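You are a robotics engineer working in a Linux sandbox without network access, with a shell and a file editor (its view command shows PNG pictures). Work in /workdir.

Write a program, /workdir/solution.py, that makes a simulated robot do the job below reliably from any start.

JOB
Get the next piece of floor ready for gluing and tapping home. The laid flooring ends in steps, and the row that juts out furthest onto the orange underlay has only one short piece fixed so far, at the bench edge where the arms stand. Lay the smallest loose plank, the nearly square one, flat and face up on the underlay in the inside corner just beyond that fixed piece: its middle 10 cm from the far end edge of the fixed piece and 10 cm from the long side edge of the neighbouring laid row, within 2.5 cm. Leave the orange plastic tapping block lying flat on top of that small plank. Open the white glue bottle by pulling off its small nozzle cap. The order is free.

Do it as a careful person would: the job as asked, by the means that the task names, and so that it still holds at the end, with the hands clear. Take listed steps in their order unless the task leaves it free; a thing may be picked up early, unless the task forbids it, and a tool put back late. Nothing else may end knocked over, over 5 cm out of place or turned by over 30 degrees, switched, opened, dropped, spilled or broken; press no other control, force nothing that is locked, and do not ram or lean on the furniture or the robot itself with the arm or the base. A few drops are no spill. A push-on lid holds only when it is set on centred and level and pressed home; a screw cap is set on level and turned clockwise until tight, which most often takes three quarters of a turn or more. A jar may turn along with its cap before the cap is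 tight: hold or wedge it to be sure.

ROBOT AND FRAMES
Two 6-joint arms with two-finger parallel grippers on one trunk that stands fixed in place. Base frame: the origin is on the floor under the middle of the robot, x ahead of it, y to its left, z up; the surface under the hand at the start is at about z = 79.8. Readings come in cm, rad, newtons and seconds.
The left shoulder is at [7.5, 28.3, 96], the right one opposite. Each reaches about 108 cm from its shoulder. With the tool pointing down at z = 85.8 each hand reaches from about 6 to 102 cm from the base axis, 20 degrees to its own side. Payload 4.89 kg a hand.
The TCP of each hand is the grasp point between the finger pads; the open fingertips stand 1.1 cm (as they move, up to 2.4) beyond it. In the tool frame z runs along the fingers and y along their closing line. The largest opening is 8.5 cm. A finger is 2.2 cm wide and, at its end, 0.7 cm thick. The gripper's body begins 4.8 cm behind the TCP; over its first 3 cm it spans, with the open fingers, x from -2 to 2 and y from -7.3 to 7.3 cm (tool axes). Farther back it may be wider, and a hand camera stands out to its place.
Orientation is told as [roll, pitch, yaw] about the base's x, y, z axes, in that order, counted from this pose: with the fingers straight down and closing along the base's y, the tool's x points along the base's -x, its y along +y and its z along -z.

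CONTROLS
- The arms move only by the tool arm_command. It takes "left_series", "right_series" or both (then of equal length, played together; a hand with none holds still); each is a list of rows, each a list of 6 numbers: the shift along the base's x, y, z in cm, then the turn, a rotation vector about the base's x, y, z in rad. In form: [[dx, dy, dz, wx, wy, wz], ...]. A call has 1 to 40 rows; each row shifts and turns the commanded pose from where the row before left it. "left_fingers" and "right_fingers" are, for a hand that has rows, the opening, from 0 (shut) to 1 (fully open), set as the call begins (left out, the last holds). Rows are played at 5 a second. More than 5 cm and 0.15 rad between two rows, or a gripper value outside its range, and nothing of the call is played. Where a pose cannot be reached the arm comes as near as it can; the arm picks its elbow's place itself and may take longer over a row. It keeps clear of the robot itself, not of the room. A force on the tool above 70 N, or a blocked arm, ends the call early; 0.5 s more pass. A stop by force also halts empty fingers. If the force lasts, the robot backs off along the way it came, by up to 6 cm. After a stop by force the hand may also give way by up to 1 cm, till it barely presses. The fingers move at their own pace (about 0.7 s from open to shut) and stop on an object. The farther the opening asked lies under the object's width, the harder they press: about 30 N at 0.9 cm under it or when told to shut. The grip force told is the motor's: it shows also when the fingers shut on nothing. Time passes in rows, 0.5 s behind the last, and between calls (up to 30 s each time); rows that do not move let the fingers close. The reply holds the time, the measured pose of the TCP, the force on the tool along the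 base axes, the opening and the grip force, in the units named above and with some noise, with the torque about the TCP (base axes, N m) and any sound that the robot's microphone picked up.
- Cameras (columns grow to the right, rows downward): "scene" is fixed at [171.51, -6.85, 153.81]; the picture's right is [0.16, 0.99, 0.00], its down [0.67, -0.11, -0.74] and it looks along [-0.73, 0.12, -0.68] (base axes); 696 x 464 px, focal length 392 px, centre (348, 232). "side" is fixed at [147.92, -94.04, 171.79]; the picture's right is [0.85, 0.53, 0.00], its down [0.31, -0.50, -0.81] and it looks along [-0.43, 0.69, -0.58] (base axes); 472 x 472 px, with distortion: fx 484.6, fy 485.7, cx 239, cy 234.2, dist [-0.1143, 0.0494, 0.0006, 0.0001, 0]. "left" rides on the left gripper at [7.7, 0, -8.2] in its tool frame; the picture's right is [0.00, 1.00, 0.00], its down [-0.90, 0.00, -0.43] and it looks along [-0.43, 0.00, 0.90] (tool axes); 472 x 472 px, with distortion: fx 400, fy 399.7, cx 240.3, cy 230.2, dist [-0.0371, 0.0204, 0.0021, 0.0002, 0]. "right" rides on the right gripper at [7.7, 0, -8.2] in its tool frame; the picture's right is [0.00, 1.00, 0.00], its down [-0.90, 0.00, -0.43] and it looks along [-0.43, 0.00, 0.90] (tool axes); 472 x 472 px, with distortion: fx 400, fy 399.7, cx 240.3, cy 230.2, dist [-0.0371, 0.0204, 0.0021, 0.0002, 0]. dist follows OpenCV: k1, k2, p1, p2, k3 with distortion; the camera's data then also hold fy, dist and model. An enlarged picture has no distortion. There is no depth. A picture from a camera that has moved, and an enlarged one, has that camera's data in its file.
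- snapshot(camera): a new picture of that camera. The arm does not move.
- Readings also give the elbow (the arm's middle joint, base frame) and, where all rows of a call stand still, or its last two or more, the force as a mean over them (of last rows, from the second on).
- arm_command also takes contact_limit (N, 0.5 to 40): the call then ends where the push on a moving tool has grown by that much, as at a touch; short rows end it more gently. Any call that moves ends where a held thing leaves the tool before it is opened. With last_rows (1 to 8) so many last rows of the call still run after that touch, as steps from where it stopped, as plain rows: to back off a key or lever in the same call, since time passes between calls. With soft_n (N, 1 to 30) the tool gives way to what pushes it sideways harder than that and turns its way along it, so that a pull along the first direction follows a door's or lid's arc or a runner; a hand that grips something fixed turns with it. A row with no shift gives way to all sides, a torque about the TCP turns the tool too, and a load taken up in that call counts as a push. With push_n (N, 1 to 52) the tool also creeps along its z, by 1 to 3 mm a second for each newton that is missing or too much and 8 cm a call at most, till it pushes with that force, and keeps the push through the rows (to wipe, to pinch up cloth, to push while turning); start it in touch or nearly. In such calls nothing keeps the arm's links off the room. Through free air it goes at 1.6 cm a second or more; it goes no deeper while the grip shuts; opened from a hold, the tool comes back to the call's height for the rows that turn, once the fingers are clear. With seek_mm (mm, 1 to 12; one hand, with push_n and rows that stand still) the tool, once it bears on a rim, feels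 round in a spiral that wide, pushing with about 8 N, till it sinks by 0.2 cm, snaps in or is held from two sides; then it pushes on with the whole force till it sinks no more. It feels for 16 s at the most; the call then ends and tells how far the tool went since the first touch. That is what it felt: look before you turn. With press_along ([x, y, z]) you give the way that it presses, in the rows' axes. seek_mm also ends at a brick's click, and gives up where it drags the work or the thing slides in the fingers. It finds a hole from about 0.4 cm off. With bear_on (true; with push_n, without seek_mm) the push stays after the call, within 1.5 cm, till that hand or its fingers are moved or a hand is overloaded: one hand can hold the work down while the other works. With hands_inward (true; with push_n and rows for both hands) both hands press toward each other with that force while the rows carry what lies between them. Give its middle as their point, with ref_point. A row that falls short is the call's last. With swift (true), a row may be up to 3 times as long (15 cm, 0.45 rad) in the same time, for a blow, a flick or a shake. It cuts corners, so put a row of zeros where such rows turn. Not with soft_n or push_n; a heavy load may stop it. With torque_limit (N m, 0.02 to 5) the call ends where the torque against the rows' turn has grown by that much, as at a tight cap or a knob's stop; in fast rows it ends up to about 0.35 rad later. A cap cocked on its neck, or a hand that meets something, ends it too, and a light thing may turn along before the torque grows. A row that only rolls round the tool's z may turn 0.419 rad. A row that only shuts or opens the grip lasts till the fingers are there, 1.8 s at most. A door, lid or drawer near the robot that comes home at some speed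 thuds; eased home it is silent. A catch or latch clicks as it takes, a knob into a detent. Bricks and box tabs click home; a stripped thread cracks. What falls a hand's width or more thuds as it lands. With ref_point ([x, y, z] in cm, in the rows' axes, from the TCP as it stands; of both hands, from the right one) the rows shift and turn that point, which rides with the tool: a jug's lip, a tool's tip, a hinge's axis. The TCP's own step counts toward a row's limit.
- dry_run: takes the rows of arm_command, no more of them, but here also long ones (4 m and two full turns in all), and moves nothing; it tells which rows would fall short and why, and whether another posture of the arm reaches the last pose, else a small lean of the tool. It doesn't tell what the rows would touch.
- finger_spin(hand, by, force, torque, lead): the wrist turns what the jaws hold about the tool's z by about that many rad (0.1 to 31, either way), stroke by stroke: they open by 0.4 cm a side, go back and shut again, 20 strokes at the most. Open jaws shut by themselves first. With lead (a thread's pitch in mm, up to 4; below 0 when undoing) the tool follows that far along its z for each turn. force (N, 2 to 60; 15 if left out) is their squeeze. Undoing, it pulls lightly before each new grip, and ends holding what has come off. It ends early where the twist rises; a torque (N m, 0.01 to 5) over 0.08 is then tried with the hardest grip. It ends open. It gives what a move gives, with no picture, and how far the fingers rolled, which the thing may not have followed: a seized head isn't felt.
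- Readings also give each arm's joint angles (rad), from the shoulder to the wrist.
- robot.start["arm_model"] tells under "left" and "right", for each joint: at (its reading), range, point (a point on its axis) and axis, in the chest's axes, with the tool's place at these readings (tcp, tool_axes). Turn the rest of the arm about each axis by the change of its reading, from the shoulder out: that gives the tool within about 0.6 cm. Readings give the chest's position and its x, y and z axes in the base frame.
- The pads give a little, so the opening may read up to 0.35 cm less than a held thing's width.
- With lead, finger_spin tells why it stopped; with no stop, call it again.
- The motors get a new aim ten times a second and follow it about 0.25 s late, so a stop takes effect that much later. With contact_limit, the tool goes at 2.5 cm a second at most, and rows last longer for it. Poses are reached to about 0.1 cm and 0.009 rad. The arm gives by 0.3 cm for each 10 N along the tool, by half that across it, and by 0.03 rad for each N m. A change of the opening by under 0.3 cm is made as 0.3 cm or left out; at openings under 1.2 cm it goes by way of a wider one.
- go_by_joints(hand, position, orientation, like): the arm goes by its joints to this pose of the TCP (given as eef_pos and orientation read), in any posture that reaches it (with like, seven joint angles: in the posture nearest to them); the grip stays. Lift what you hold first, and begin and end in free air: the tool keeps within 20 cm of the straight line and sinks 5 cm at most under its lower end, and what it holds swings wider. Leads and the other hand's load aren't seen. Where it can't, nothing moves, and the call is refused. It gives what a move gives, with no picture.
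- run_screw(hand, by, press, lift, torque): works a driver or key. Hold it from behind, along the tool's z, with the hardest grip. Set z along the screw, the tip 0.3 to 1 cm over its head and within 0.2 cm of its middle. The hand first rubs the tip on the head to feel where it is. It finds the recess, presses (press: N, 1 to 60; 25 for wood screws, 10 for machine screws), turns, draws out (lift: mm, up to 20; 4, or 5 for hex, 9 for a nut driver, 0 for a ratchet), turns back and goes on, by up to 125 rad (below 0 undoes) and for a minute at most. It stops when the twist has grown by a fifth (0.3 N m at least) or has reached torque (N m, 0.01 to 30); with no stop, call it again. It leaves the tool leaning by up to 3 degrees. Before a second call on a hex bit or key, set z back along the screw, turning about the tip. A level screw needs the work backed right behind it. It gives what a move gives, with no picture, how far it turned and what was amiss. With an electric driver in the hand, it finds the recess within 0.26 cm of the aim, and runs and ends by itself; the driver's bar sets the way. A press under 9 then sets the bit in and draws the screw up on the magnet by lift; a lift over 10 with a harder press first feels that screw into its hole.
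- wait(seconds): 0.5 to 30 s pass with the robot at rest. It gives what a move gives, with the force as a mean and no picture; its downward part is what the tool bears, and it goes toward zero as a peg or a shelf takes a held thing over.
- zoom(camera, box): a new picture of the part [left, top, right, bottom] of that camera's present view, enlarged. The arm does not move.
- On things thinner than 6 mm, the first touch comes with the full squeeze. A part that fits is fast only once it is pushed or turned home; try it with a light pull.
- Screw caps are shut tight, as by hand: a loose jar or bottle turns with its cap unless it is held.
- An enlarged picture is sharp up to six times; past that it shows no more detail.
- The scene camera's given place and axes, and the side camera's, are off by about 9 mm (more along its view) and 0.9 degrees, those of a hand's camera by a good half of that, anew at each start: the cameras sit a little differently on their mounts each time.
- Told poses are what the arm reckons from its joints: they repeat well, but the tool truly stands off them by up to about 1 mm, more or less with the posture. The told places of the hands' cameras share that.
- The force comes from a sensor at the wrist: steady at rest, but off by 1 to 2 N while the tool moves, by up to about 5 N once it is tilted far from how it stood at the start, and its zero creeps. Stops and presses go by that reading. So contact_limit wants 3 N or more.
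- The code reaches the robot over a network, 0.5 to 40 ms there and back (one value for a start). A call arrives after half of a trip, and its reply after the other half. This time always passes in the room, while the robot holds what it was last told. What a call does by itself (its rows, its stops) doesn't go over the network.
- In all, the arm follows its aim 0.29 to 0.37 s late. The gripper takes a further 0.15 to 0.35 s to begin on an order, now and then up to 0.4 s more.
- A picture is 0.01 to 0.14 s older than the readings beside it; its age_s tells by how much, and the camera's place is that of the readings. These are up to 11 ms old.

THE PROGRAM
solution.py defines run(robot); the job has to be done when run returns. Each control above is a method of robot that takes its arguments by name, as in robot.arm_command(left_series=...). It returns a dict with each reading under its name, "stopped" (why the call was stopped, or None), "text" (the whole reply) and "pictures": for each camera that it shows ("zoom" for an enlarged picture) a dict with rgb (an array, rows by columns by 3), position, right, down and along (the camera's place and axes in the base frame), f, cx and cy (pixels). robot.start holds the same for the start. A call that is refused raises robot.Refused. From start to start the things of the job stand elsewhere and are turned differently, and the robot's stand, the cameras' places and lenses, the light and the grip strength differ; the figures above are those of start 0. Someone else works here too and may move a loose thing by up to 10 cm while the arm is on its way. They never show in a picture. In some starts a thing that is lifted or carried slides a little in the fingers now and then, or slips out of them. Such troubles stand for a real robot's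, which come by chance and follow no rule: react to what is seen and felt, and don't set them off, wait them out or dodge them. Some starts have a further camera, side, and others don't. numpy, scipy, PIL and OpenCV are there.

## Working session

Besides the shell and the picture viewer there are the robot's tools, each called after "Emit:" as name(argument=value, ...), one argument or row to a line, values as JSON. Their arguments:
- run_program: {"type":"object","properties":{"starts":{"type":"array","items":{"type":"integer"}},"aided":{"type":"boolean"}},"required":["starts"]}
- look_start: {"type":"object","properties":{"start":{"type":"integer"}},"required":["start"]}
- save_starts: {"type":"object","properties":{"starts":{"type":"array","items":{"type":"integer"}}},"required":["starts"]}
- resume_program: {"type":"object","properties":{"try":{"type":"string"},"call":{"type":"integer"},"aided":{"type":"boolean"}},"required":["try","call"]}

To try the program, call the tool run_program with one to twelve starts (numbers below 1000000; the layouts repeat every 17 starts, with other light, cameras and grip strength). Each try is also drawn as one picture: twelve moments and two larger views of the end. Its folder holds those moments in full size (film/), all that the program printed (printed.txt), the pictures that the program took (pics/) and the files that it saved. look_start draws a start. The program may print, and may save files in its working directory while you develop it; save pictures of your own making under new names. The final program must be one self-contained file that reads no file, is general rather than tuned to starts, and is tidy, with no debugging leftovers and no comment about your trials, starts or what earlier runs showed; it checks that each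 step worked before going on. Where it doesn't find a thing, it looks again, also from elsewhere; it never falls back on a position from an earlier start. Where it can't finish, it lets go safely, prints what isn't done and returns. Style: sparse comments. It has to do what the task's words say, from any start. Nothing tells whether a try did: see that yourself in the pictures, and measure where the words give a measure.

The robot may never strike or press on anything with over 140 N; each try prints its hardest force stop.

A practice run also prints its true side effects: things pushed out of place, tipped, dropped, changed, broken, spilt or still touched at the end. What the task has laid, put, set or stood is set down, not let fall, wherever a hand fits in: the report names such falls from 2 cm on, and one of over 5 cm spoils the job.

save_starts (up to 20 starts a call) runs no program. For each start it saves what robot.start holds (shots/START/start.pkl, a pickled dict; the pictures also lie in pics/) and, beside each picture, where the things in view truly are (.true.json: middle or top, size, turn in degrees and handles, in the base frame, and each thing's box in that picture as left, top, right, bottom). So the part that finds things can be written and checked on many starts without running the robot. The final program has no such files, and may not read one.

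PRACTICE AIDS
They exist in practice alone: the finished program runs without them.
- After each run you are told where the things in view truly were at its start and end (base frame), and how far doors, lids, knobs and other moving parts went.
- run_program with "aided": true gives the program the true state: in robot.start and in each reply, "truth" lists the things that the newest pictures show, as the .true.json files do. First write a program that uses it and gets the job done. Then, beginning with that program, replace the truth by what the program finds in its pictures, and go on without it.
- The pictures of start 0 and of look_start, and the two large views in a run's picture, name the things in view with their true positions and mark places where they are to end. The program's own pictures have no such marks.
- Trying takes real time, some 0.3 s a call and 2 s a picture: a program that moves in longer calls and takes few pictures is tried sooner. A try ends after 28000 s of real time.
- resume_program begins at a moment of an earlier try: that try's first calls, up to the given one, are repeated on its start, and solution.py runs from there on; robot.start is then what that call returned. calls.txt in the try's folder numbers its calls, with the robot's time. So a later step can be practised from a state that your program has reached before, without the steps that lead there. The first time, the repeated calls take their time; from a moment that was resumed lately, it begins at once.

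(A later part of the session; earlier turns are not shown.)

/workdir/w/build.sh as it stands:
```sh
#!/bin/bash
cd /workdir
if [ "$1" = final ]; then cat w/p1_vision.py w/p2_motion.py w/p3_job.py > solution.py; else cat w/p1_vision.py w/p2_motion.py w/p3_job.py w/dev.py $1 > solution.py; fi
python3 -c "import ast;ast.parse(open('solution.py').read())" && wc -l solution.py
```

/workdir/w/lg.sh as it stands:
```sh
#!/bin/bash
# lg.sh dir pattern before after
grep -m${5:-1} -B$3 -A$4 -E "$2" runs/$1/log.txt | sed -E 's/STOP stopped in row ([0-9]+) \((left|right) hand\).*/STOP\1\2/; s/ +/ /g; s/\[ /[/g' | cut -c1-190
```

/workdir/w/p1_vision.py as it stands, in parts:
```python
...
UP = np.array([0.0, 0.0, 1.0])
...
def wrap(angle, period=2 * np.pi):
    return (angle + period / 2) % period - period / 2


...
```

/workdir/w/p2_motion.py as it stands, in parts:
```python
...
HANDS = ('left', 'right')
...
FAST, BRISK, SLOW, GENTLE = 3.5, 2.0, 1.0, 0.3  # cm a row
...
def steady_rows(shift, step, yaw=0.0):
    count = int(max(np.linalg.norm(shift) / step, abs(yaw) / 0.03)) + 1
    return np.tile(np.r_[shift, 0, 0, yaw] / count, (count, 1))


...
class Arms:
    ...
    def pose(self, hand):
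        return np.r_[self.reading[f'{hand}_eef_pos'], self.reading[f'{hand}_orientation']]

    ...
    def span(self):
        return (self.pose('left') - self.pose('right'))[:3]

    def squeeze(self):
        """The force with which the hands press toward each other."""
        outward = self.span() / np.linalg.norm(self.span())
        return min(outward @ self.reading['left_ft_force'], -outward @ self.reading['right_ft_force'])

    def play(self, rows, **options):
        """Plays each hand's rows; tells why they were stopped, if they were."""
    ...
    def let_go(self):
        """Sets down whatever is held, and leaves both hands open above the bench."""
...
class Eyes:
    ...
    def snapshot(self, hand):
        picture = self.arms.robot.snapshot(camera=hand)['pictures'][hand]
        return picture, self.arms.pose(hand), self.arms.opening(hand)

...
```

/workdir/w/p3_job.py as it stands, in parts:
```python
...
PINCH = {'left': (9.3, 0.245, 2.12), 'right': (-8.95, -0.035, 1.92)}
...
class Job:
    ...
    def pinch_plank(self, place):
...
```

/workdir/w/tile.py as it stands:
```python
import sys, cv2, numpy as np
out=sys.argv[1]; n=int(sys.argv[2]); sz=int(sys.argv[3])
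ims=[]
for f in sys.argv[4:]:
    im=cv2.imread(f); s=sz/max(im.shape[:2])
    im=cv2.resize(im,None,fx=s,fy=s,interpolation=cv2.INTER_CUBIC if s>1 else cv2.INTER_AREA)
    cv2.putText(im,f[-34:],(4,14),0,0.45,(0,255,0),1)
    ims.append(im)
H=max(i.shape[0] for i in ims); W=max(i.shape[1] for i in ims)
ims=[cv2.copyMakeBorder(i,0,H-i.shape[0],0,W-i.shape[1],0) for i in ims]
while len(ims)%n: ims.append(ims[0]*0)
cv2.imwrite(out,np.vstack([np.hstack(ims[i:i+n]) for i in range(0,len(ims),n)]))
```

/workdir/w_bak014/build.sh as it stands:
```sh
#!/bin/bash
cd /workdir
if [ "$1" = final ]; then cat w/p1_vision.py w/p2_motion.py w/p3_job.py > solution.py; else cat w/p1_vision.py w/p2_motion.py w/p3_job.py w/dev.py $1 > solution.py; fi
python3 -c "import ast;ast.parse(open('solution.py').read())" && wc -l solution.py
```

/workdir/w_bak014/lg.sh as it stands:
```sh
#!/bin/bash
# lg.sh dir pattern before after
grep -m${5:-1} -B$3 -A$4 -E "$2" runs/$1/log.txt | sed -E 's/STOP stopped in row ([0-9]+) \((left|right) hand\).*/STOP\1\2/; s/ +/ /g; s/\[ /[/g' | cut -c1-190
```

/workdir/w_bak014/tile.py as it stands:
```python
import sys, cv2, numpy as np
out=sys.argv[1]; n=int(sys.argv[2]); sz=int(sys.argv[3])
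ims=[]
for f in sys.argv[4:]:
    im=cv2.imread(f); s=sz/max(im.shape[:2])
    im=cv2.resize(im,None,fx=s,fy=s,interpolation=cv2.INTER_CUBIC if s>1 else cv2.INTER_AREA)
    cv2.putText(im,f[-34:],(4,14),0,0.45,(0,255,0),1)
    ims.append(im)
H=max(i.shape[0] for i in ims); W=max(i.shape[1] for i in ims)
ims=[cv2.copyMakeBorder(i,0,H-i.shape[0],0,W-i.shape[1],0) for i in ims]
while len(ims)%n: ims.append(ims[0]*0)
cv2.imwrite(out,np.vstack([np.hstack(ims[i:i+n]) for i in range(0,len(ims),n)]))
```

Emit:
run_program(
  starts=[1001,1002,1003,1004,1005,1006,1007,1008,1009,1010,1011,1012],
)

```text
start 1001: the program ran to its end; ended at 254 s after 131 calls; force stops 0; side effects: none; picture: runs/022_start1001/film.png
truly, at the start (base frame, cm): short plank middle [30.3, 11.2, 79.0], turned 180.0 degrees; next row top [89.8, -6.0, 78.3], turned -90.0 degrees; tapping block middle [28.3, -10.7, 81.3], turned 125.0 degrees; floor glue bottle middle [70.0, 12.8, 81.3], turned -73.0 degrees; full plank middle [65.5, 34.2, 82.0], turned -82.0 degrees; full plank middle [65.1, 33.3, 80.5], turned -83.0 degrees; full plank middle [64.7, 32.4, 79.0], turned -84.0 degrees; nozzle cap middle [80.7, 16.1, 81.3], turned -73.0 degrees
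truly, at the end (base frame, cm): short plank middle [53.8, -5.4, 79.0], turned 179.0 degrees; next row top [89.8, -6.0, 78.3], turned -90.0 degrees; tapping block middle [54.0, -5.5, 81.3], turned 89.0 degrees; floor glue bottle middle [70.1, 12.6, 81.3], turned -73.0 degrees; full plank middle [65.5, 34.2, 82.0], turned -82.0 degrees; full plank middle [65.1, 33.3, 80.5], turned -83.0 degrees; full plank middle [64.7, 32.4, 79.0], turned -84.0 degrees
Trying to leave the block on the plank: the tapping block is not held.
Done.

start 1002: the program ran to its end; ended at 225 s after 117 calls; force stops 0; side effects: none; picture: runs/022_start1002/film.png
truly, at the start (base frame, cm): short plank middle [35.3, 11.2, 79.0], turned 180.0 degrees; next row top [94.8, -6.0, 78.3], turned -90.0 degrees; tapping block middle [46.5, -41.3, 81.3], turned 172.0 degrees; floor glue bottle middle [75.0, 12.8, 81.3], turned -73.0 degrees; full plank middle [70.5, 34.2, 82.0], turned -82.0 degrees; full plank middle [70.1, 33.3, 80.5], turned -83.0 degrees; full plank middle [69.7, 32.4, 79.0], turned -84.0 degrees; nozzle cap middle [85.7, 16.1, 81.3], turned -73.0 degrees
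truly, at the end (base frame, cm): short plank middle [58.9, -5.4, 79.0], turned 179.0 degrees; next row top [94.8, -6.0, 78.3], turned -90.0 degrees; tapping block middle [58.4, -5.4, 81.3], turned 89.0 degrees; floor glue bottle middle [75.0, 12.9, 81.3], turned -73.0 degrees; full plank middle [70.5, 34.2, 82.0], turned -82.0 degrees; full plank middle [70.1, 33.3, 80.5], turned -83.0 degrees; full plank middle [69.7, 32.4, 79.0], turned -84.0 degrees
Done.

start 1003: the program ran to its end; ended at 265 s after 137 calls; force stops 0; side effects: none; picture: runs/022_start1003/film.png
truly, at the start (base frame, cm): short plank middle [35.3, 21.2, 79.0], turned 180.0 degrees; next row top [94.8, 4.0, 78.3], turned -90.0 degrees; tapping block middle [42.6, -5.3, 81.3], turned -137.0 degrees; floor glue bottle middle [75.0, 22.8, 81.3], turned -73.0 degrees; full plank middle [70.5, 44.2, 82.0], turned -82.0 degrees; full plank middle [70.1, 43.3, 80.5], turned -83.0 degrees; full plank middle [69.7, 42.4, 79.0], turned -84.0 degrees; nozzle cap middle [85.7, 26.1, 81.3], turned -73.0 degrees
truly, at the end (base frame, cm): short plank middle [59.0, 4.5, 79.0], turned 179.0 degrees; next row top [94.8, 4.0, 78.3], turned -90.0 degrees; tapping block middle [58.5, 4.5, 81.3], turned -91.0 degrees; floor glue bottle middle [75.0, 22.9, 81.3], turned -73.0 degrees; full plank middle [70.5, 44.2, 82.0], turned -82.0 degrees; full plank middle [70.1, 43.3, 80.5], turned -83.0 degrees; full plank middle [69.7, 42.4, 79.0], turned -84.0 degrees
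Done.

start 1004: the program ran to its end; ended at 232 s after 118 calls; force stops 0; side effects: none; picture: runs/022_start1004/film.png
truly, at the start (base frame, cm): short plank middle [35.3, 16.2, 79.0], turned 180.0 degrees; next row top [94.8, -1.0, 78.3], turned -90.0 degrees; tapping block middle [45.6, -15.6, 81.3], turned -119.0 degrees; floor glue bottle middle [75.0, 17.8, 81.3], turned -73.0 degrees; full plank middle [70.5, 39.2, 82.0], turned -82.0 degrees; full plank middle [70.1, 38.3, 80.5], turned -83.0 degrees; full plank middle [69.7, 37.4, 79.0], turned -84.0 degrees; nozzle cap middle [85.7, 21.1, 81.3], turned -73.0 degrees
truly, at the end (base frame, cm): short plank middle [59.2, -0.3, 79.0], turned 179.0 degrees; next row top [94.8, -1.0, 78.3], turned -90.0 degrees; tapping block middle [59.1, -0.1, 81.3], turned -91.0 degrees; floor glue bottle middle [75.0, 17.9, 81.3], turned -73.0 degrees; full plank middle [70.5, 39.2, 82.0], turned -82.0 degrees; full plank middle [70.1, 38.3, 80.5], turned -83.0 degrees; full plank middle [69.7, 37.4, 79.0], turned -84.0 degrees
Done.

start 1005: the program ran to its end; ended at 298 s after 154 calls; force stops 0; side effects: none; picture: runs/022_start1005/film.png
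truly, at the start (base frame, cm): short plank middle [30.3, 21.2, 79.0], turned 180.0 degrees; next row top [89.8, 4.0, 78.3], turned -90.0 degrees; tapping block middle [35.1, -0.1, 81.3], turned -178.0 degrees; floor glue bottle middle [70.0, 22.8, 81.3], turned -73.0 degrees; full plank middle [65.5, 44.2, 82.0], turned -82.0 degrees; full plank middle [65.1, 43.3, 80.5], turned -83.0 degrees; full plank middle [64.7, 42.4, 79.0], turned -84.0 degrees
truly, at the end (base frame, cm): short plank middle [54.0, 4.5, 79.0], turned 179.0 degrees; next row top [89.8, 4.0, 78.3], turned -90.0 degrees; tapping block middle [53.7, 4.4, 81.3], turned -90.0 degrees; floor glue bottle middle [70.1, 22.7, 81.3], turned -73.0 degrees; full plank middle [65.5, 44.2, 82.0], turned -82.0 degrees; full plank middle [65.1, 43.3, 80.5], turned -83.0 degrees; full plank middle [64.7, 42.4, 79.0], turned -84.0 degrees
Done.

start 1006: the program ran to its end; ended at 266 s after 133 calls; force stops 0; side effects: none; picture: runs/022_start1006/film.png
truly, at the start (base frame, cm): short plank middle [30.3, 21.2, 79.0], turned 180.0 degrees; next row top [89.8, 4.0, 78.3], turned -90.0 degrees; tapping block middle [33.3, 3.1, 81.3], turned 172.0 degrees; floor glue bottle middle [70.0, 22.8, 81.3], turned -73.0 degrees; full plank middle [65.5, 44.2, 82.0], turned -82.0 degrees; full plank middle [65.1, 43.3, 80.5], turned -83.0 degrees; full plank middle [64.7, 42.4, 79.0], turned -84.0 degrees
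truly, at the end (base frame, cm): short plank middle [53.9, 4.5, 79.0], turned 180.0 degrees; next row top [89.8, 4.0, 78.3], turned -90.0 degrees; tapping block middle [53.6, 4.6, 81.3], turned 90.0 degrees; floor glue bottle middle [70.0, 22.8, 81.3], turned -73.0 degrees; full plank middle [65.5, 44.2, 82.0], turned -82.0 degrees; full plank middle [65.1, 43.3, 80.5], turned -83.0 degrees; full plank middle [64.7, 42.4, 79.0], turned -84.0 degrees
Done.

start 1007: the program ran to its end; ended at 228 s after 115 calls; force stops 0; side effects: none; picture: runs/022_start1007/film.png
truly, at the start (base frame, cm): short plank middle [30.3, 16.3, 79.0], turned 180.0 degrees; next row top [89.8, -1.0, 78.3], turned -90.0 degrees; tapping block middle [31.0, -14.3, 81.3], turned -135.0 degrees; floor glue bottle middle [70.0, 17.8, 81.3], turned -73.0 degrees; full plank middle [65.5, 39.2, 82.0], turned -82.0 degrees; full plank middle [65.1, 38.3, 80.5], turned -83.0 degrees; full plank middle [64.7, 37.4, 79.0], turned -83.0 degrees; nozzle cap middle [80.7, 21.1, 81.3], turned -73.0 degrees
truly, at the end (base frame, cm): short plank middle [54.1, -0.4, 79.0], turned 179.0 degrees; next row top [89.8, -1.0, 78.3], turned -90.0 degrees; tapping block middle [53.6, -0.3, 81.3], turned -90.0 degrees; floor glue bottle middle [70.1, 17.8, 81.3], turned -73.0 degrees; full plank middle [65.5, 39.2, 82.0], turned -82.0 degrees; full plank middle [65.1, 38.3, 80.5], turned -83.0 degrees; full plank middle [64.7, 37.4, 79.0], turned -83.0 degrees
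Done.

start 1008: the program ran to its end; ended at 266 s after 133 calls; force stops 0; side effects: none; picture: runs/022_start1008/film.png
truly, at the start (base frame, cm): short plank middle [30.3, 16.2, 79.0], turned 180.0 degrees; next row top [89.8, -1.0, 78.3], turned -90.0 degrees; tapping block middle [44.3, -40.9, 81.3], turned 3.0 degrees; floor glue bottle middle [70.0, 17.8, 81.3], turned -73.0 degrees; full plank middle [65.5, 39.2, 82.0], turned -82.0 degrees; full plank middle [65.1, 38.3, 80.5], turned -83.0 degrees; full plank middle [64.7, 37.4, 79.0], turned -84.0 degrees; nozzle cap middle [80.7, 21.1, 81.3], turned -73.0 degrees; claw hammer middle [100.9, 6.2, 79.7], turned 155.0 degrees
truly, at the end (base frame, cm): short plank middle [53.8, 0.2, 79.0], turned -179.0 degrees; next row top [89.8, -1.0, 78.3], turned -90.0 degrees; tapping block middle [53.4, -0.1, 81.3], turned 90.0 degrees; floor glue bottle middle [70.1, 17.8, 81.3], turned -73.0 degrees; full plank middle [65.5, 39.2, 82.0], turned -82.0 degrees; full plank middle [65.1, 38.3, 80.5], turned -83.0 degrees; full plank middle [64.7, 37.4, 79.0], turned -84.0 degrees
Trying to leave the block on the plank: a move was cut short: stopped in row 14 (right hand): the held thing left the tool; the commanded pose is now the measured one.
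Done.

start 1009: the program ran to its end; ended at 223 s after 115 calls; force stops 0; side effects: none; picture: runs/022_start1009/film.png
truly, at the start (base frame, cm): short plank middle [30.3, 21.3, 79.0], turned 180.0 degrees; next row top [89.8, 4.0, 78.3], turned -90.0 degrees; tapping block middle [35.9, -27.3, 81.3], turned -38.0 degrees; floor glue bottle middle [70.0, 22.8, 81.3], turned -73.0 degrees; full plank middle [65.5, 44.2, 82.0], turned -82.0 degrees; full plank middle [65.1, 43.3, 80.5], turned -83.0 degrees; full plank middle [64.7, 42.4, 79.0], turned -83.0 degrees; nozzle cap middle [80.7, 26.1, 81.3], turned -73.0 degrees
truly, at the end (base frame, cm): short plank middle [53.9, 5.4, 79.0], turned -179.0 degrees; next row top [89.8, 4.0, 78.3], turned -90.0 degrees; tapping block middle [53.5, 5.4, 81.3], turned -89.0 degrees; floor glue bottle middle [70.1, 22.7, 81.3], turned -73.0 degrees; full plank middle [65.5, 44.2, 82.0], turned -82.0 degrees; full plank middle [65.1, 43.3, 80.5], turned -83.0 degrees; full plank middle [64.7, 42.4, 79.0], turned -83.0 degrees
Done.

start 1010: the program ran to its end; ended at 220 s after 115 calls; force stops 0; side effects: none; picture: runs/022_start1010/film.png
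truly, at the start (base frame, cm): short plank middle [30.3, 21.2, 79.0], turned 180.0 degrees; next row top [89.8, 4.0, 78.3], turned -90.0 degrees; tapping block middle [27.6, -16.8, 81.3], turned -148.0 degrees; floor glue bottle middle [70.0, 22.8, 81.3], turned -73.0 degrees; full plank middle [65.5, 44.2, 82.0], turned -82.0 degrees; full plank middle [65.1, 43.3, 80.5], turned -83.0 degrees; full plank middle [64.7, 42.4, 79.0], turned -84.0 degrees; nozzle cap middle [80.7, 26.1, 81.3], turned -73.0 degrees
truly, at the end (base frame, cm): short plank middle [54.0, 4.6, 79.0], turned 179.0 degrees; next row top [89.8, 4.0, 78.3], turned -90.0 degrees; tapping block middle [53.9, 4.4, 81.3], turned -91.0 degrees; floor glue bottle middle [70.1, 22.7, 81.3], turned -73.0 degrees; full plank middle [65.5, 44.2, 82.0], turned -82.0 degrees; full plank middle [65.1, 43.3, 80.5], turned -83.0 degrees; full plank middle [64.7, 42.4, 79.0], turned -84.0 degrees
Done.

start 1011: the program ran to its end; ended at 293 s after 157 calls; force stops 0; side effects: none; picture: runs/022_start1011/film.png
truly, at the start (base frame, cm): short plank middle [30.3, 11.2, 79.0], turned 180.0 degrees; next row top [89.8, -6.0, 78.3], turned -90.0 degrees; tapping block middle [46.1, -50.3, 81.3], turned 157.0 degrees; floor glue bottle middle [70.0, 12.8, 81.3], turned -73.0 degrees; full plank middle [65.5, 34.2, 82.0], turned -82.0 degrees; full plank middle [65.1, 33.3, 80.5], turned -83.0 degrees; full plank middle [64.7, 32.4, 79.0], turned -84.0 degrees; nozzle cap middle [80.7, 16.1, 81.3], turned -73.0 degrees; claw hammer middle [100.9, 1.2, 79.7], turned 155.0 degrees
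truly, at the end (base frame, cm): short plank middle [53.8, -4.8, 79.0], turned -179.0 degrees; next row top [89.8, -6.0, 78.3], turned -90.0 degrees; tapping block middle [53.7, -5.1, 81.3], turned 91.0 degrees; floor glue bottle middle [70.1, 12.6, 81.3], turned -73.0 degrees; full plank middle [65.5, 34.2, 82.0], turned -82.0 degrees; full plank middle [65.1, 33.3, 80.5], turned -83.0 degrees; full plank middle [64.7, 32.4, 79.0], turned -84.0 degrees
Trying to lay the small plank in the corner: the plank is not held.
Trying to leave the block on the plank: the fingers did not get down beside the block.
Done.

start 1012: the program ran to its end; ended at 230 s after 117 calls; force stops 0; side effects: none; picture: runs/022_start1012/film.png
truly, at the start (base frame, cm): short plank middle [35.3, 21.3, 79.0], turned 180.0 degrees; next row top [94.8, 4.0, 78.3], turned -90.0 degrees; tapping block middle [34.5, -38.3, 81.3], turned 166.0 degrees; floor glue bottle middle [75.0, 22.8, 81.3], turned -73.0 degrees; full plank middle [70.5, 44.2, 82.0], turned -82.0 degrees; full plank middle [70.1, 43.3, 80.5], turned -83.0 degrees; full plank middle [69.7, 42.4, 79.0], turned -83.0 degrees; nozzle cap middle [85.7, 26.1, 81.3], turned -73.0 degrees
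truly, at the end (base frame, cm): short plank middle [58.9, 4.6, 79.0], turned 179.0 degrees; next row top [94.8, 4.0, 78.3], turned -90.0 degrees; tapping block middle [58.8, 4.7, 81.3], turned 89.0 degrees; floor glue bottle middle [75.0, 22.8, 81.3], turned -73.0 degrees; full plank middle [70.5, 44.2, 82.0], turned -82.0 degrees; full plank middle [70.1, 43.3, 80.5], turned -83.0 degrees; full plank middle [69.7, 42.4, 79.0], turned -83.0 degrees
Done.
```

```bash
cd /workdir; sed -n 20,62p runs/022_start1011/calls.txt | awk '{printf "%s:%s:%s ", $1,$2,substr($4,1,4)}'; echo; ls runs/022_start1011/pics/*.png | xargs -n1 basename | tr '\n' ' '; python3 w/tile.py w/t.png 6 215 $(for k in 1001 1002 1003 1004 1005 1006 1007 1008 1009 1010 1011 1012; do ls runs/022_start$k/pics/*_left.png | tail -2 | head -1; done)
```

```text
20:33.2:arm_ 21:35.7:arm_ 22:37.5:arm_ 23:42.1:arm_ 24:42.9:arm_ 25:44.8:arm_ 26:46.6:arm_ 27:48.1:arm_ 28:50.0:arm_ 29:51.8:arm_ 30:53.7:arm_ 31:55.5:arm_ 32:57.6:arm_ 33:59.2:arm_ 34:60.9:arm_ 35:64.3:arm_ 36:64.3:dry_ 37:66.0:arm_ 38:66.0:snap 39:66.2:dry_ 40:67.8:arm_ 41:67.9:snap 42:70.1:arm_ 43:72.1:arm_ 44:74.4:arm_ 45:76.6:arm_ 46:79.1:arm_ 47:80.9:arm_ 48:84.5:arm_ 49:85.4:arm_ 50:87.6:arm_ 51:88.4:arm_ 52:89.6:arm_ 53:90.5:arm_ 54:92.5:arm_ 55:94.3:arm_ 56:95.8:arm_ 57:97.7:arm_ 58:99.1:arm_ 59:100.6:arm_ 60:103.1:arm_ 61:104.4:arm_ 62:106.6:arm_ 
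000_left.png 000_right.png 000_scene.png 000_side.png 002_left.png 003_right.png 006_left.png 007_right.png 009_left.png 010_right.png 015_left.png 019_left.png 048_left.png 051_left.png 087_left.png 099_left.png 104_right.png 114_left.png 118_right.png 122_right.png 140_left.png 145_right.png 149_left.png 158_left.png 175_left.png 180_right.png 184_left.png 187_left.png 
```

View /workdir/w/t.png

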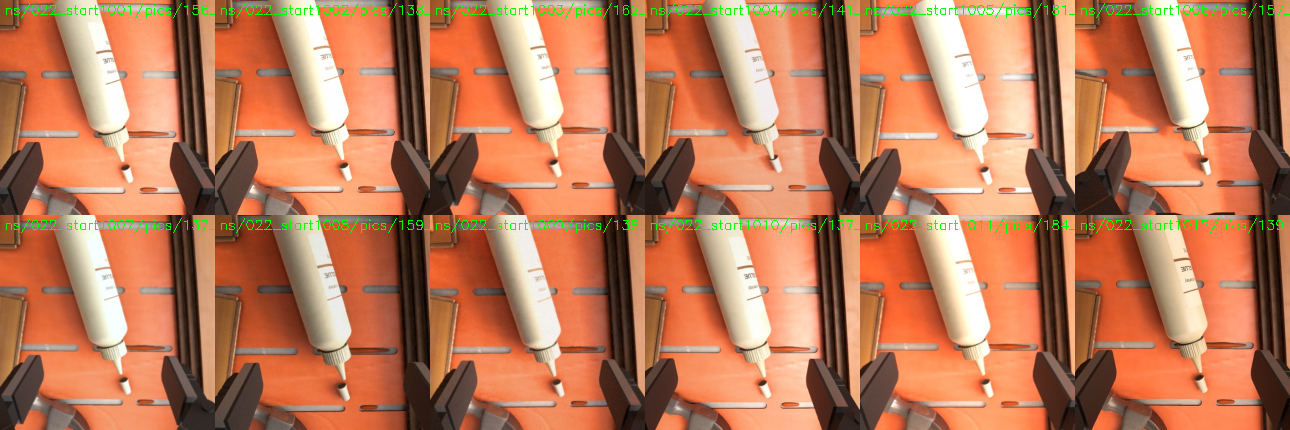

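View /workdir/runs/022_start1011/film.png

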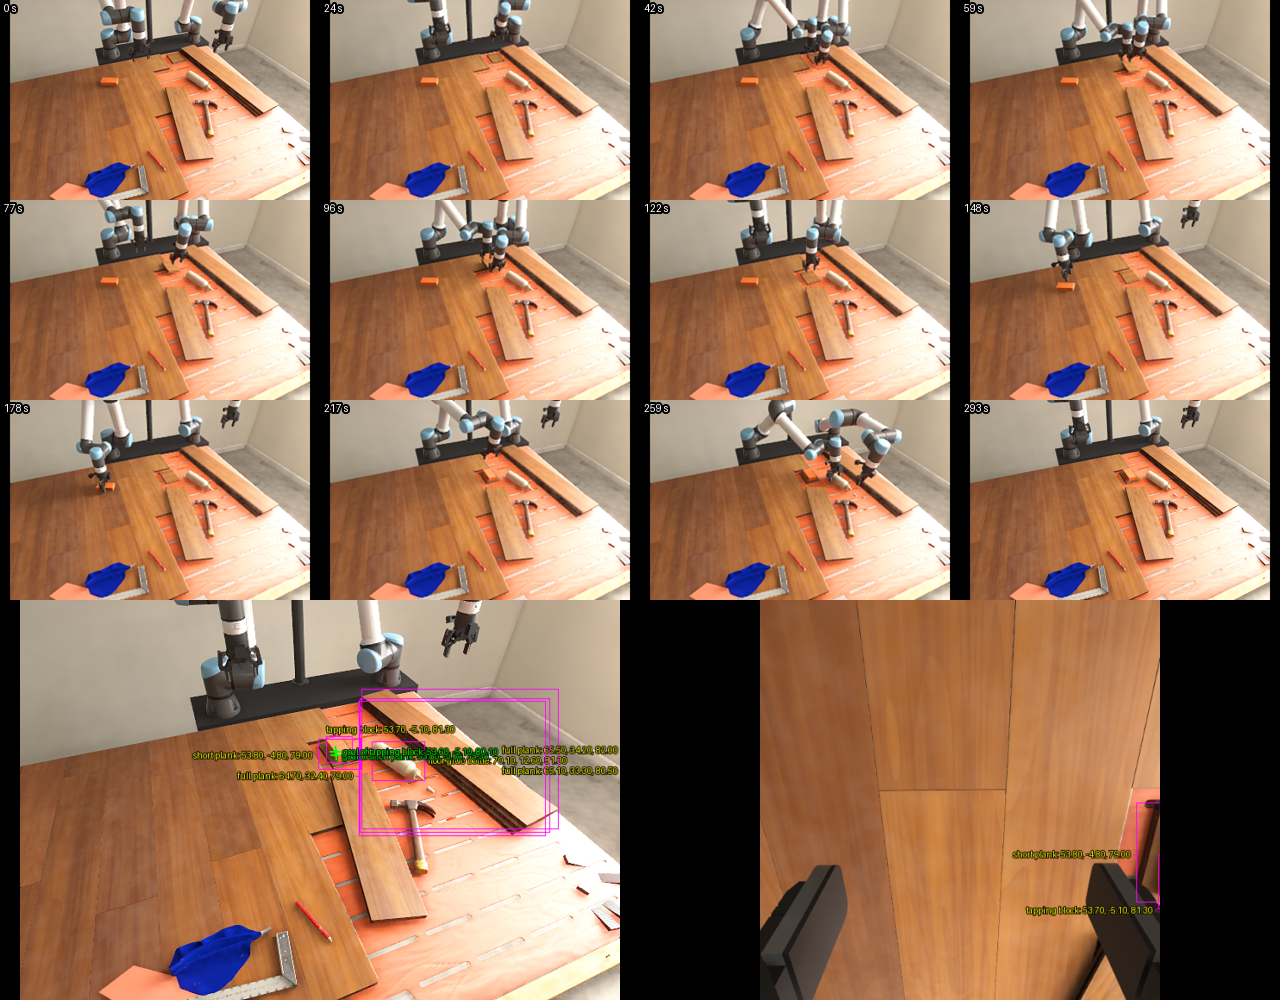

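```bash
cd /workdir; cp solution.py w/final_022.py; w/build.sh
```

```text
950 solution.py
```

Emit:
run_program(
  starts=[1011],
  aided=true,
)

```text
start 1011: the program ran to its end; ended at 225 s after 116 calls; force stops 0; side effects: none; picture: runs/023_start1011/film.png
truly, at the start (base frame, cm): short plank middle [30.3, 11.2, 79.0], turned 180.0 degrees; next row top [89.8, -6.0, 78.3], turned -90.0 degrees; tapping block middle [46.1, -50.3, 81.3], turned 157.0 degrees; floor glue bottle middle [70.0, 12.8, 81.3], turned -73.0 degrees; full plank middle [65.5, 34.2, 82.0], turned -82.0 degrees; full plank middle [65.1, 33.3, 80.5], turned -83.0 degrees; full plank middle [64.7, 32.4, 79.0], turned -84.0 degrees; nozzle cap middle [80.7, 16.1, 81.3], turned -73.0 degrees; claw hammer middle [100.9, 1.2, 79.7], turned 155.0 degrees
truly, at the end (base frame, cm): short plank middle [53.9, -4.8, 79.0], turned -179.0 degrees; next row top [89.8, -6.0, 78.3], turned -90.0 degrees; tapping block middle [53.8, -4.9, 81.3], turned 91.0 degrees; floor glue bottle middle [70.2, 12.6, 81.3], turned -73.0 degrees; full plank middle [65.5, 34.2, 82.0], turned -82.0 degrees; full plank middle [65.1, 33.3, 80.5], turned -83.0 degrees; full plank middle [64.7, 32.4, 79.0], turned -84.0 degrees
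Done.
```

```bash
cd /workdir; w/lg.sh 023_start1011 "contact_limit': 8" 4 24 | cut -c1-185
```

```text
21 t 35.6 R [20.25 11.28 92.01] [-0. -0.03 -0.01] F[-0.7 0. 0.5] Tz-0.01 o5.92/0.1 
22 t 37.4 L [40.85 11.13 85.66] [0. 0.25 0. ] F[0.4 0.2 0.7] Tz0.01 o5.92/0.1 R [20.21 11.15 85.43] [0. -0.04 -0.01] F[-0.2 0.1 -0.5] Tz0.03 o5.92/0.1 
23 t 42.0 {'contact_limit': 5.0} L [40.84 11.13 80.41] [0. 0.25 0. ] F[0.7 -0.2 1.5] Tz0.0 o5.92/0.3 R [20.19 11.2 80.24] [0. -0.04 -0.01] F[-0.3 0.3 0.8] Tz0.02 o5.92/0.4 STOP20right
24 t 42.8 L [40.81 11.12 80.72] [0. 0.25 0. ] F[0.3 -0.1 0.6] Tz0.0 o5.92/0.1 R [20.2 11.18 80.54] [0. -0.04 -0.01] F[-0.8 -0.1 -0.3] Tz0.01 o5.92/0.3 
25 t 44.8 {'contact_limit': 8} L [39.42 11.11 80.9 ] [0. 0.25 -0. ] F[-0.1 0.2 3.8] Tz-0.04 o5.96/0.9 R [21.58 11.15 80.49] [0. -0.03 -0.01] F[-0.5 0.3 -0.4] Tz0.02 o5.92/0.0 STOP7right
 TRUTH short plank [30.7 11.2 79. 180. 0. ]
26 t 46.7 {'push_n': 20.0, 'hands_inward': True} L [39.37 11.12 81.05] [0. 0.23 -0. ] F[21.8 0.3 0.4] Tz-0.14 o5.96/0.7 R [21.72 11.15 80.54] [0. -0.02 -0. ] F[-22.1 -0.4 2.4] Tz0.09 o5
 > pinch_plank 
27 t 48.1 L [39.33 11.11 83.31] [-0. 0.23 -0. ] F[20.5 0. 0.6] Tz-0.18 o5.96/0.0 R [21.66 11.16 82.71] [0. -0.02 -0. ] F[-20.2 -0.4 -2.1] Tz0.06 o5.96/0.8 
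 TRUTH short plank [30.6 11.2 81.3 180. 1. ]
28 t 50.0 L [43.97 7.67 83.29] [-0. 0.23 -0. ] F[20.3 -0.8 1. ] Tz-0.08 o5.96/0.0 R [26.3 7.68 82.75] [0. -0.02 0. ] F[-20.3 0.9 -1.7] Tz0.15 o5.96/0.7 
 TRUTH short plank [35.3 7.7 81.3 180. 1. ]
29 t 51.8 L [48.58 4.19 83.26] [-0. 0.23 0. ] F[20.6 -0.7 1. ] Tz0.04 o5.96/0.2 R [30.93 4.14 82.68] [0. -0.01 0. ] F[-20.8 0.4 -1.7] Tz0.07 o5.96/0.4 
 TRUTH short plank [39.9 4.2 81.3 -180. 1. ]
30 t 53.7 L [53.23 0.77 83.28] [-0. 0.23 0. ] F[21.3 -1. 1. ] Tz0.1 o5.96/0.2 R [35.57 0.67 82.73] [0. -0.01 0.01] F[-21.5 1.4 -1.7] Tz0.14 o5.96/1.2 
 TRUTH short plank [44.5 0.8 81.3 -180. 1. ]
31 t 55.5 L [57.85 -2.7 83.29] [-0. 0.23 0.01] F[20. -1. 0.5] Tz-0.01 o5.96/0.7 R [40.18 -2.79 82.71] [0. -0.01 0.01] F[-20.4 0.8 -1.5] Tz0.16 o5.92/0.2 
 TRUTH short plank [49.1 -2.7 81.3 -180. 1. ]
32 t 57.0 L [60.93 -3.68 83.32] [-0. 0.23 0.01] F[20.9 -1.7 0.3] Tz0.15 o5.96/0.6 R [43.26 -3.83 82.75] [-0. -0.01 0.01] F[-20.8 1.8 -2.3] Tz0.1 o5.92/0.5 
 TRUTH short plank [52.2 -3.7 81.3 -179. 1. ]
33 t 58.4 L [63.96 -4.6 83.38] [-0. 0.23 0.02] F[19. -1.6 0.3] Tz0.16 o5.96/0.2 R [46.34 -4.93 82.68] [-0. -0.01 0.02] F[-20.3 2. -1.4] Tz0.18 o5.92/0.7 
 TRUTH short plank [55.3 -4.7 81.3 -179. 1. ]
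34 t 60.9 {'contact_limit': 5.0} L [64.03 -4.57 81.19] [-0. 0.22 0.02] F[1.8 -0.4 -0.1] Tz0.01 o5.92/0.0 R [46.37 -4.93 80.58] [-0. -0.01 0.02] F[-1.9 0. -0.8] Tz0.01 o5.92/0.3 STOP10ri
 TRUTH short plank [55.3 -4.7 79.1 -179. 1. ]
35 t 62.0 L [64.61 -4.56 81.24] [-0. 0.23 0.02] F[0.1 -0.3 0.8] Tz-0.02 o5.92/0.1 R [45.73 -4.89 80.59] [-0. -0.01 0.02] F[0.2 0.2 -0.4] Tz0.0 o5.92/0.0 
36 t 63.8 {'left_fingers': 1.0} L [64.62 -4.56 81.23] [-0. 0.23 0.02] F[-0.1 -0.6 0.7] Tz-0.01 o8.51/0.0 
37 t 65.9 {'right_fingers': 1.0} R [45.74 -4.89 80.59] [-0. -0.01 0.02] F[0.2 0. -0.4] Tz0.0 o8.51/0.0 
38 t 67.7 L [64.62 -4.57 91.96] [-0. 0.22 0.02] F[0.2 -0.2 0.6] Tz-0.02 o8.51/0.0 
39 t 69.6 R [45.77 -4.91 91.97] [-0. -0.01 0.02] F[0.3 0.2 -0.5] Tz0.0 o8.51/0.0 
```

```bash
cd /workdir; cat > solution.py <<'E'
import numpy as np
def run(robot):
    s = robot.start
    for h in ('left', 'right'): print(h, s[h + '_eef_pos'], s[h + '_orientation'], s[h + '_ft_force'], s[h + '_wrist_torque'], s[h + '_opening'])
    print(s['stopped'], [l for l in s['text'].split('\n') if 'heard' in l])
    r = robot.snapshot(camera='scene')
    print([(t['centre'], t['yaw'], t['tilt']) for t in r['truth'] if t['name'] == 'short plank'])
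E
python3 w/tile.py w/t.png 3 400 runs/022_start1011/pics/048_left.png runs/022_start1011/pics/051_left.png runs/022_start1011/film/03_59s.png; ls runs/022_start1011/film
```

```text
00_0s.png
01_24s.png
02_42s.png
03_59s.png
04_77s.png
05_96s.png
06_122s.png
07_148s.png
08_178s.png
09_217s.png
10_259s.png
11_293s.png
```

Emit:
resume_program(
  try="022_start1011",
  call=30,
  aided=true,
)

```text
start 1011: the program ran to its end; ended at 54 s after 1 calls; force stops 0; side effects: short plank is still touched; short plank doesn't lie flat; picture: runs/024_start1011/film.png
truly, at the start (base frame, cm): short plank middle [30.3, 11.2, 79.0], turned 180.0 degrees; next row top [89.8, -6.0, 78.3], turned -90.0 degrees; tapping block middle [46.1, -50.3, 81.3], turned 157.0 degrees; floor glue bottle middle [70.0, 12.8, 81.3], turned -73.0 degrees; full plank middle [65.5, 34.2, 82.0], turned -82.0 degrees; full plank middle [65.1, 33.3, 80.5], turned -83.0 degrees; full plank middle [64.7, 32.4, 79.0], turned -84.0 degrees; nozzle cap middle [80.7, 16.1, 81.3], turned -73.0 degrees; claw hammer middle [100.9, 1.2, 79.7], turned 155.0 degrees
truly, at the end (base frame, cm): short plank middle [43.4, 0.9, 80.4], turned 180.0 degrees; next row top [89.8, -6.0, 78.3], turned -90.0 degrees; tapping block middle [46.1, -50.3, 81.3], turned 157.0 degrees; floor glue bottle middle [70.0, 12.8, 81.3], turned -73.0 degrees; nozzle cap middle [80.7, 16.1, 81.3], turned -73.0 degrees; full plank middle [64.7, 32.4, 79.0], turned -84.0 degrees; full plank middle [65.1, 33.3, 80.5], turned -83.0 degrees; full plank middle [65.5, 34.2, 82.0], turned -82.0 degrees; claw hammer middle [100.9, 1.2, 79.7], turned 155.0 degrees
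left [51.32, 0.7, 83.01] [0.003, 0.241, 0.004] [0.0, 0.1, 0.7] [-0.04, -0.02, 0.0] 5.92
right [34.46, 0.78, 82.9] [-0.004, -0.031, -0.002] [-1.1, 0.3, 0.4] [-0.05, -0.03, 0.02] 5.92
None []
[([43.4, 0.9, 80.4], 180.0, 10)]
```

Emit:
resume_program(
  try="022_start1011",
  call=31,
  aided=true,
)

```text
start 1011: the program ran to its end; ended at 56 s after 1 calls; force stops 0; side effects: short plank is still touched; short plank doesn't lie flat; picture: runs/025_start1011/film.png
truly, at the start (base frame, cm): short plank middle [30.3, 11.2, 79.0], turned 180.0 degrees; next row top [89.8, -6.0, 78.3], turned -90.0 degrees; tapping block middle [46.1, -50.3, 81.3], turned 157.0 degrees; floor glue bottle middle [70.0, 12.8, 81.3], turned -73.0 degrees; full plank middle [65.5, 34.2, 82.0], turned -82.0 degrees; full plank middle [65.1, 33.3, 80.5], turned -83.0 degrees; full plank middle [64.7, 32.4, 79.0], turned -84.0 degrees; nozzle cap middle [80.7, 16.1, 81.3], turned -73.0 degrees; claw hammer middle [100.9, 1.2, 79.7], turned 155.0 degrees
truly, at the end (base frame, cm): short plank middle [43.5, 0.9, 80.4], turned 180.0 degrees; next row top [89.8, -6.0, 78.3], turned -90.0 degrees; tapping block middle [46.1, -50.3, 81.3], turned 157.0 degrees; floor glue bottle middle [70.0, 12.8, 81.3], turned -73.0 degrees; nozzle cap middle [80.7, 16.1, 81.3], turned -73.0 degrees; full plank middle [64.7, 32.4, 79.0], turned -84.0 degrees; full plank middle [65.1, 33.3, 80.5], turned -83.0 degrees; full plank middle [65.5, 34.2, 82.0], turned -82.0 degrees; claw hammer middle [100.9, 1.2, 79.7], turned 155.0 degrees
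left [51.31, 0.7, 83.02] [0.003, 0.241, 0.004] [0.9, 0.0, 0.6] [-0.01, 0.11, 0.0] 8.51
right [34.55, 0.76, 82.91] [-0.002, -0.035, 0.0] [-0.7, 0.4, 0.2] [-0.06, -0.04, 0.01] 5.92
None []
[([43.5, 0.9, 80.4], 180.0, 10)]
```

```bash
cd /workdir; w/build.sh final; cmp solution.py w/final_022.py && echo same
```

```text
887 solution.py
same
```

```bash
cd /workdir; cp runs/024_start1011/solution.py solution.py; head -3 solution.py
```

```text
import numpy as np
def run(robot):
    s = robot.start
```

Emit:
resume_program(
  try="022_start1011",
  call=27,
  aided=true,
)

```text
start 1011: the program ran to its end; ended at 48 s after 1 calls; force stops 0; side effects: short plank is still touched; picture: runs/026_start1011/film.png
truly, at the start (base frame, cm): short plank middle [30.3, 11.2, 79.0], turned 180.0 degrees; next row top [89.8, -6.0, 78.3], turned -90.0 degrees; tapping block middle [46.1, -50.3, 81.3], turned 157.0 degrees; floor glue bottle middle [70.0, 12.8, 81.3], turned -73.0 degrees; full plank middle [65.5, 34.2, 82.0], turned -82.0 degrees; full plank middle [65.1, 33.3, 80.5], turned -83.0 degrees; full plank middle [64.7, 32.4, 79.0], turned -84.0 degrees; nozzle cap middle [80.7, 16.1, 81.3], turned -73.0 degrees; claw hammer middle [100.9, 1.2, 79.7], turned 155.0 degrees
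truly, at the end (base frame, cm): short plank middle [30.4, 11.2, 81.4], turned 180.0 degrees; next row top [89.8, -6.0, 78.3], turned -90.0 degrees; tapping block middle [46.1, -50.3, 81.3], turned 157.0 degrees; floor glue bottle middle [70.0, 12.8, 81.3], turned -73.0 degrees; full plank middle [64.7, 32.4, 79.0], turned -84.0 degrees; full plank middle [65.1, 33.3, 80.5], turned -83.0 degrees; full plank middle [65.5, 34.2, 82.0], turned -82.0 degrees; nozzle cap middle [80.7, 16.1, 81.3], turned -73.0 degrees
left [39.62, 11.09, 83.22] [-0.002, 0.216, -0.007] [19.7, 1.2, -0.7] [0.0, -0.27, -0.16] 5.92
right [21.47, 11.17, 82.75] [-0.004, -0.019, -0.005] [-19.7, -1.2, -0.9] [-0.01, 0.18, -0.16] 5.92
None []
[([30.4, 11.2, 81.4], 180.0, 1)]
```

Emit:
resume_program(
  try="022_start1011",
  call=29,
  aided=true,
)

```text
start 1011: the program ran to its end; ended at 52 s after 1 calls; force stops 0; side effects: short plank is still touched; picture: runs/027_start1011/film.png
truly, at the start (base frame, cm): short plank middle [30.3, 11.2, 79.0], turned 180.0 degrees; next row top [89.8, -6.0, 78.3], turned -90.0 degrees; tapping block middle [46.1, -50.3, 81.3], turned 157.0 degrees; floor glue bottle middle [70.0, 12.8, 81.3], turned -73.0 degrees; full plank middle [65.5, 34.2, 82.0], turned -82.0 degrees; full plank middle [65.1, 33.3, 80.5], turned -83.0 degrees; full plank middle [64.7, 32.4, 79.0], turned -84.0 degrees; nozzle cap middle [80.7, 16.1, 81.3], turned -73.0 degrees; claw hammer middle [100.9, 1.2, 79.7], turned 155.0 degrees
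truly, at the end (base frame, cm): short plank middle [38.7, 4.2, 81.3], turned 180.0 degrees; next row top [89.8, -6.0, 78.3], turned -90.0 degrees; tapping block middle [46.1, -50.3, 81.3], turned 157.0 degrees; floor glue bottle middle [70.0, 12.8, 81.3], turned -73.0 degrees; full plank middle [64.7, 32.4, 79.0], turned -84.0 degrees; full plank middle [65.1, 33.3, 80.5], turned -83.0 degrees; full plank middle [65.5, 34.2, 82.0], turned -82.0 degrees; nozzle cap middle [80.7, 16.1, 81.3], turned -73.0 degrees; claw hammer middle [100.9, 1.2, 79.7], turned 155.0 degrees
left [47.92, 4.2, 83.21] [0.0, 0.225, 0.0] [19.6, 0.8, -0.4] [0.02, -0.28, -0.14] 5.96
right [29.75, 4.17, 82.72] [-0.004, -0.021, 0.0] [-20.1, -0.9, 0.0] [-0.03, 0.14, -0.05] 5.92
None []
[([38.7, 4.2, 81.3], 180.0, 2)]
```

```bash
cd /workdir; w/build.sh final; cmp solution.py w/final_022.py && echo same
```

```text
887 solution.py
same
```

```bash
cd /workdir; cat > w/span.py <<'E'
import re,glob,sys,numpy as np
np.set_printoptions(precision=2,suppress=True,linewidth=180)
rows=[]
for d in sorted(sum([glob.glob(f'/workdir/runs/{p}_start*') for p in sys.argv[1:]],[])):
    L=[l for l in open(d+'/log.txt').read().split('\n') if re.match(r'\d+ t ',l) or 'DROP' in l]
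    for i,l in enumerate(L):
        if 'hands_inward' in l and 'hands_inward' not in L[i-1]:
            def P(l): return [np.array([float(x) for x in q.split()]) for q in re.findall(r'\[([-\d. ]+)\]',l)]
            a=P(L[i-2]); v=P(l); j=i+1; seq=[]
            while 'contact' not in L[j] and 'DROP' not in L[j] and len(P(L[j]))==6: w=P(L[j]); seq.append((np.linalg.norm(w[0]-w[3]),min(w[2][0],-w[5][0]))); j+=1
            if len(a)==6 and seq: rows.append((np.linalg.norm(v[0]-v[3]),a[0][2],v[0][2],a[3][2],v[3][2],v[1][1],min(v[2][0],-v[5][0]),*seq[-1],d[-12:]))
            break
rows.sort(key=lambda r:r[0]); print(len(rows)); print(np.histogram([r[0] for r in rows],np.arange(17.4,18.35,.1))[0])
for r in rows[:3]+rows[len(rows)//2:len(rows)//2+2]+rows[-14:]: print(np.array(r[:-1]),r[-1])
E
python3 w/span.py 013 014 015 016 017 020 021
```

```text
60
[ 1 20 38  1  0  0  0  0  0]
[17.49 80.78 80.92 80.57 80.54  0.22 19.4  17.51 19.8 ] /014_start44
[17.51 80.91 81.17 80.6  80.63  0.22 20.8  17.53 20.4 ] /016_start54
[17.52 80.71 80.94 80.51 80.46  0.22 20.2  18.   -0.6 ] /020_start65
[17.62 80.74 80.91 80.59 80.61  0.23 19.1  17.61 18.4 ] /013_start14
[17.62 80.74 80.98 80.57 80.58  0.23 19.6  17.95 -0.8 ] /020_start66
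[17.65 80.71 80.95 80.63 80.57  0.22 19.4  17.64 18.4 ] /014_start38
[17.66 80.72 80.94 80.54 80.52  0.22 19.3  17.64 18.8 ] /013_start13
[17.66 80.76 81.03 80.54 80.52  0.23 20.   18.11 -0.  ] /017_start59
[17.66 80.69 80.92 80.7  80.72  0.22 18.5  17.6  19.7 ] /013_start16
[17.66 80.76 80.96 80.6  80.63  0.23 18.3  18.05  0.4 ] /020_start60
[17.66 80.76 80.95 80.55 80.54  0.23 21.   17.65 18.8 ] /013_start15
[17.66 80.71 80.92 80.57 80.55  0.23 16.9  17.92 -0.  ] /017_start62
[17.67 80.68 80.92 80.57 80.57  0.22 18.3  17.66 18.8 ] /014_start35
[17.67 80.74 80.95 80.55 80.54  0.23 19.3  17.67 19.8 ] /013_start18
[17.68 80.72 81.   80.57 80.52  0.22 19.3  17.63 19.4 ] /021_start67
[17.68 80.74 81.   80.57 80.62  0.22 19.6  17.67 20.4 ] s/013_start2
[17.69 80.74 80.94 80.58 80.53  0.23 18.7  17.99 -0.  ] /017_start60
[17.69 80.68 80.92 80.59 80.58  0.22 18.1  18.   -0.3 ] /017_start61
[17.7  80.77 80.94 80.58 80.58  0.22 17.7  17.68 19.7 ] /014_start34
```

```bash
cd /workdir; cat > w/t_pinch.py <<'E'

def _run(robot):
    job = Job(robot); arms = job.arms
    job.corner = np.array([robot.T['short plank'][0] + 13.5, robot.T['short plank'][1] - 26.2, 0])
    base = dict(PINCH)
    for dz in (-0.3, -0.15, 0, 0.15, 0.3, 0.45, 0.6):
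        robot.snapshot(camera='scene')
        t = robot.T['short plank']
        sh = arms.shift
        def shift(hands, s, *a, **k):
            if hands == HANDS and abs(s[2] - 0.35) < 1e-9:
                arms.play({'left': steady_rows((0.35 + dz) * UP, SLOW), 'right': steady_rows(0.35 * UP, SLOW)}); shift.z = arms.pose('left')[2]; return
            return sh(hands, s, *a, **k)
        arms.shift = shift
        try:
            job.pinch_plank(np.array([t[0] - 0.2, t[1], np.radians(wrap(t[3], 180))]))
            a = (shift.z, arms.pose('left')[2], np.linalg.norm(arms.span()), arms.squeeze())
            arms.shift(HANDS, 2.3 * UP, 2 * GENTLE)
            for s in (1, -1, 1, -1): arms.shift(HANDS, np.array([3.0 * s, 0, 0]))
            robot.T.pop('short plank'); robot.snapshot(camera='scene')
            print(dz, np.array(a), np.array([np.linalg.norm(arms.span()), arms.squeeze()]), robot.T['short plank'][[2, 4]])
        except Trouble as e: print(dz, e)
        del arms.shift
        arms.let_go()
E
w/build.sh w/t_pinch.py
```

```text
974 solution.py
```

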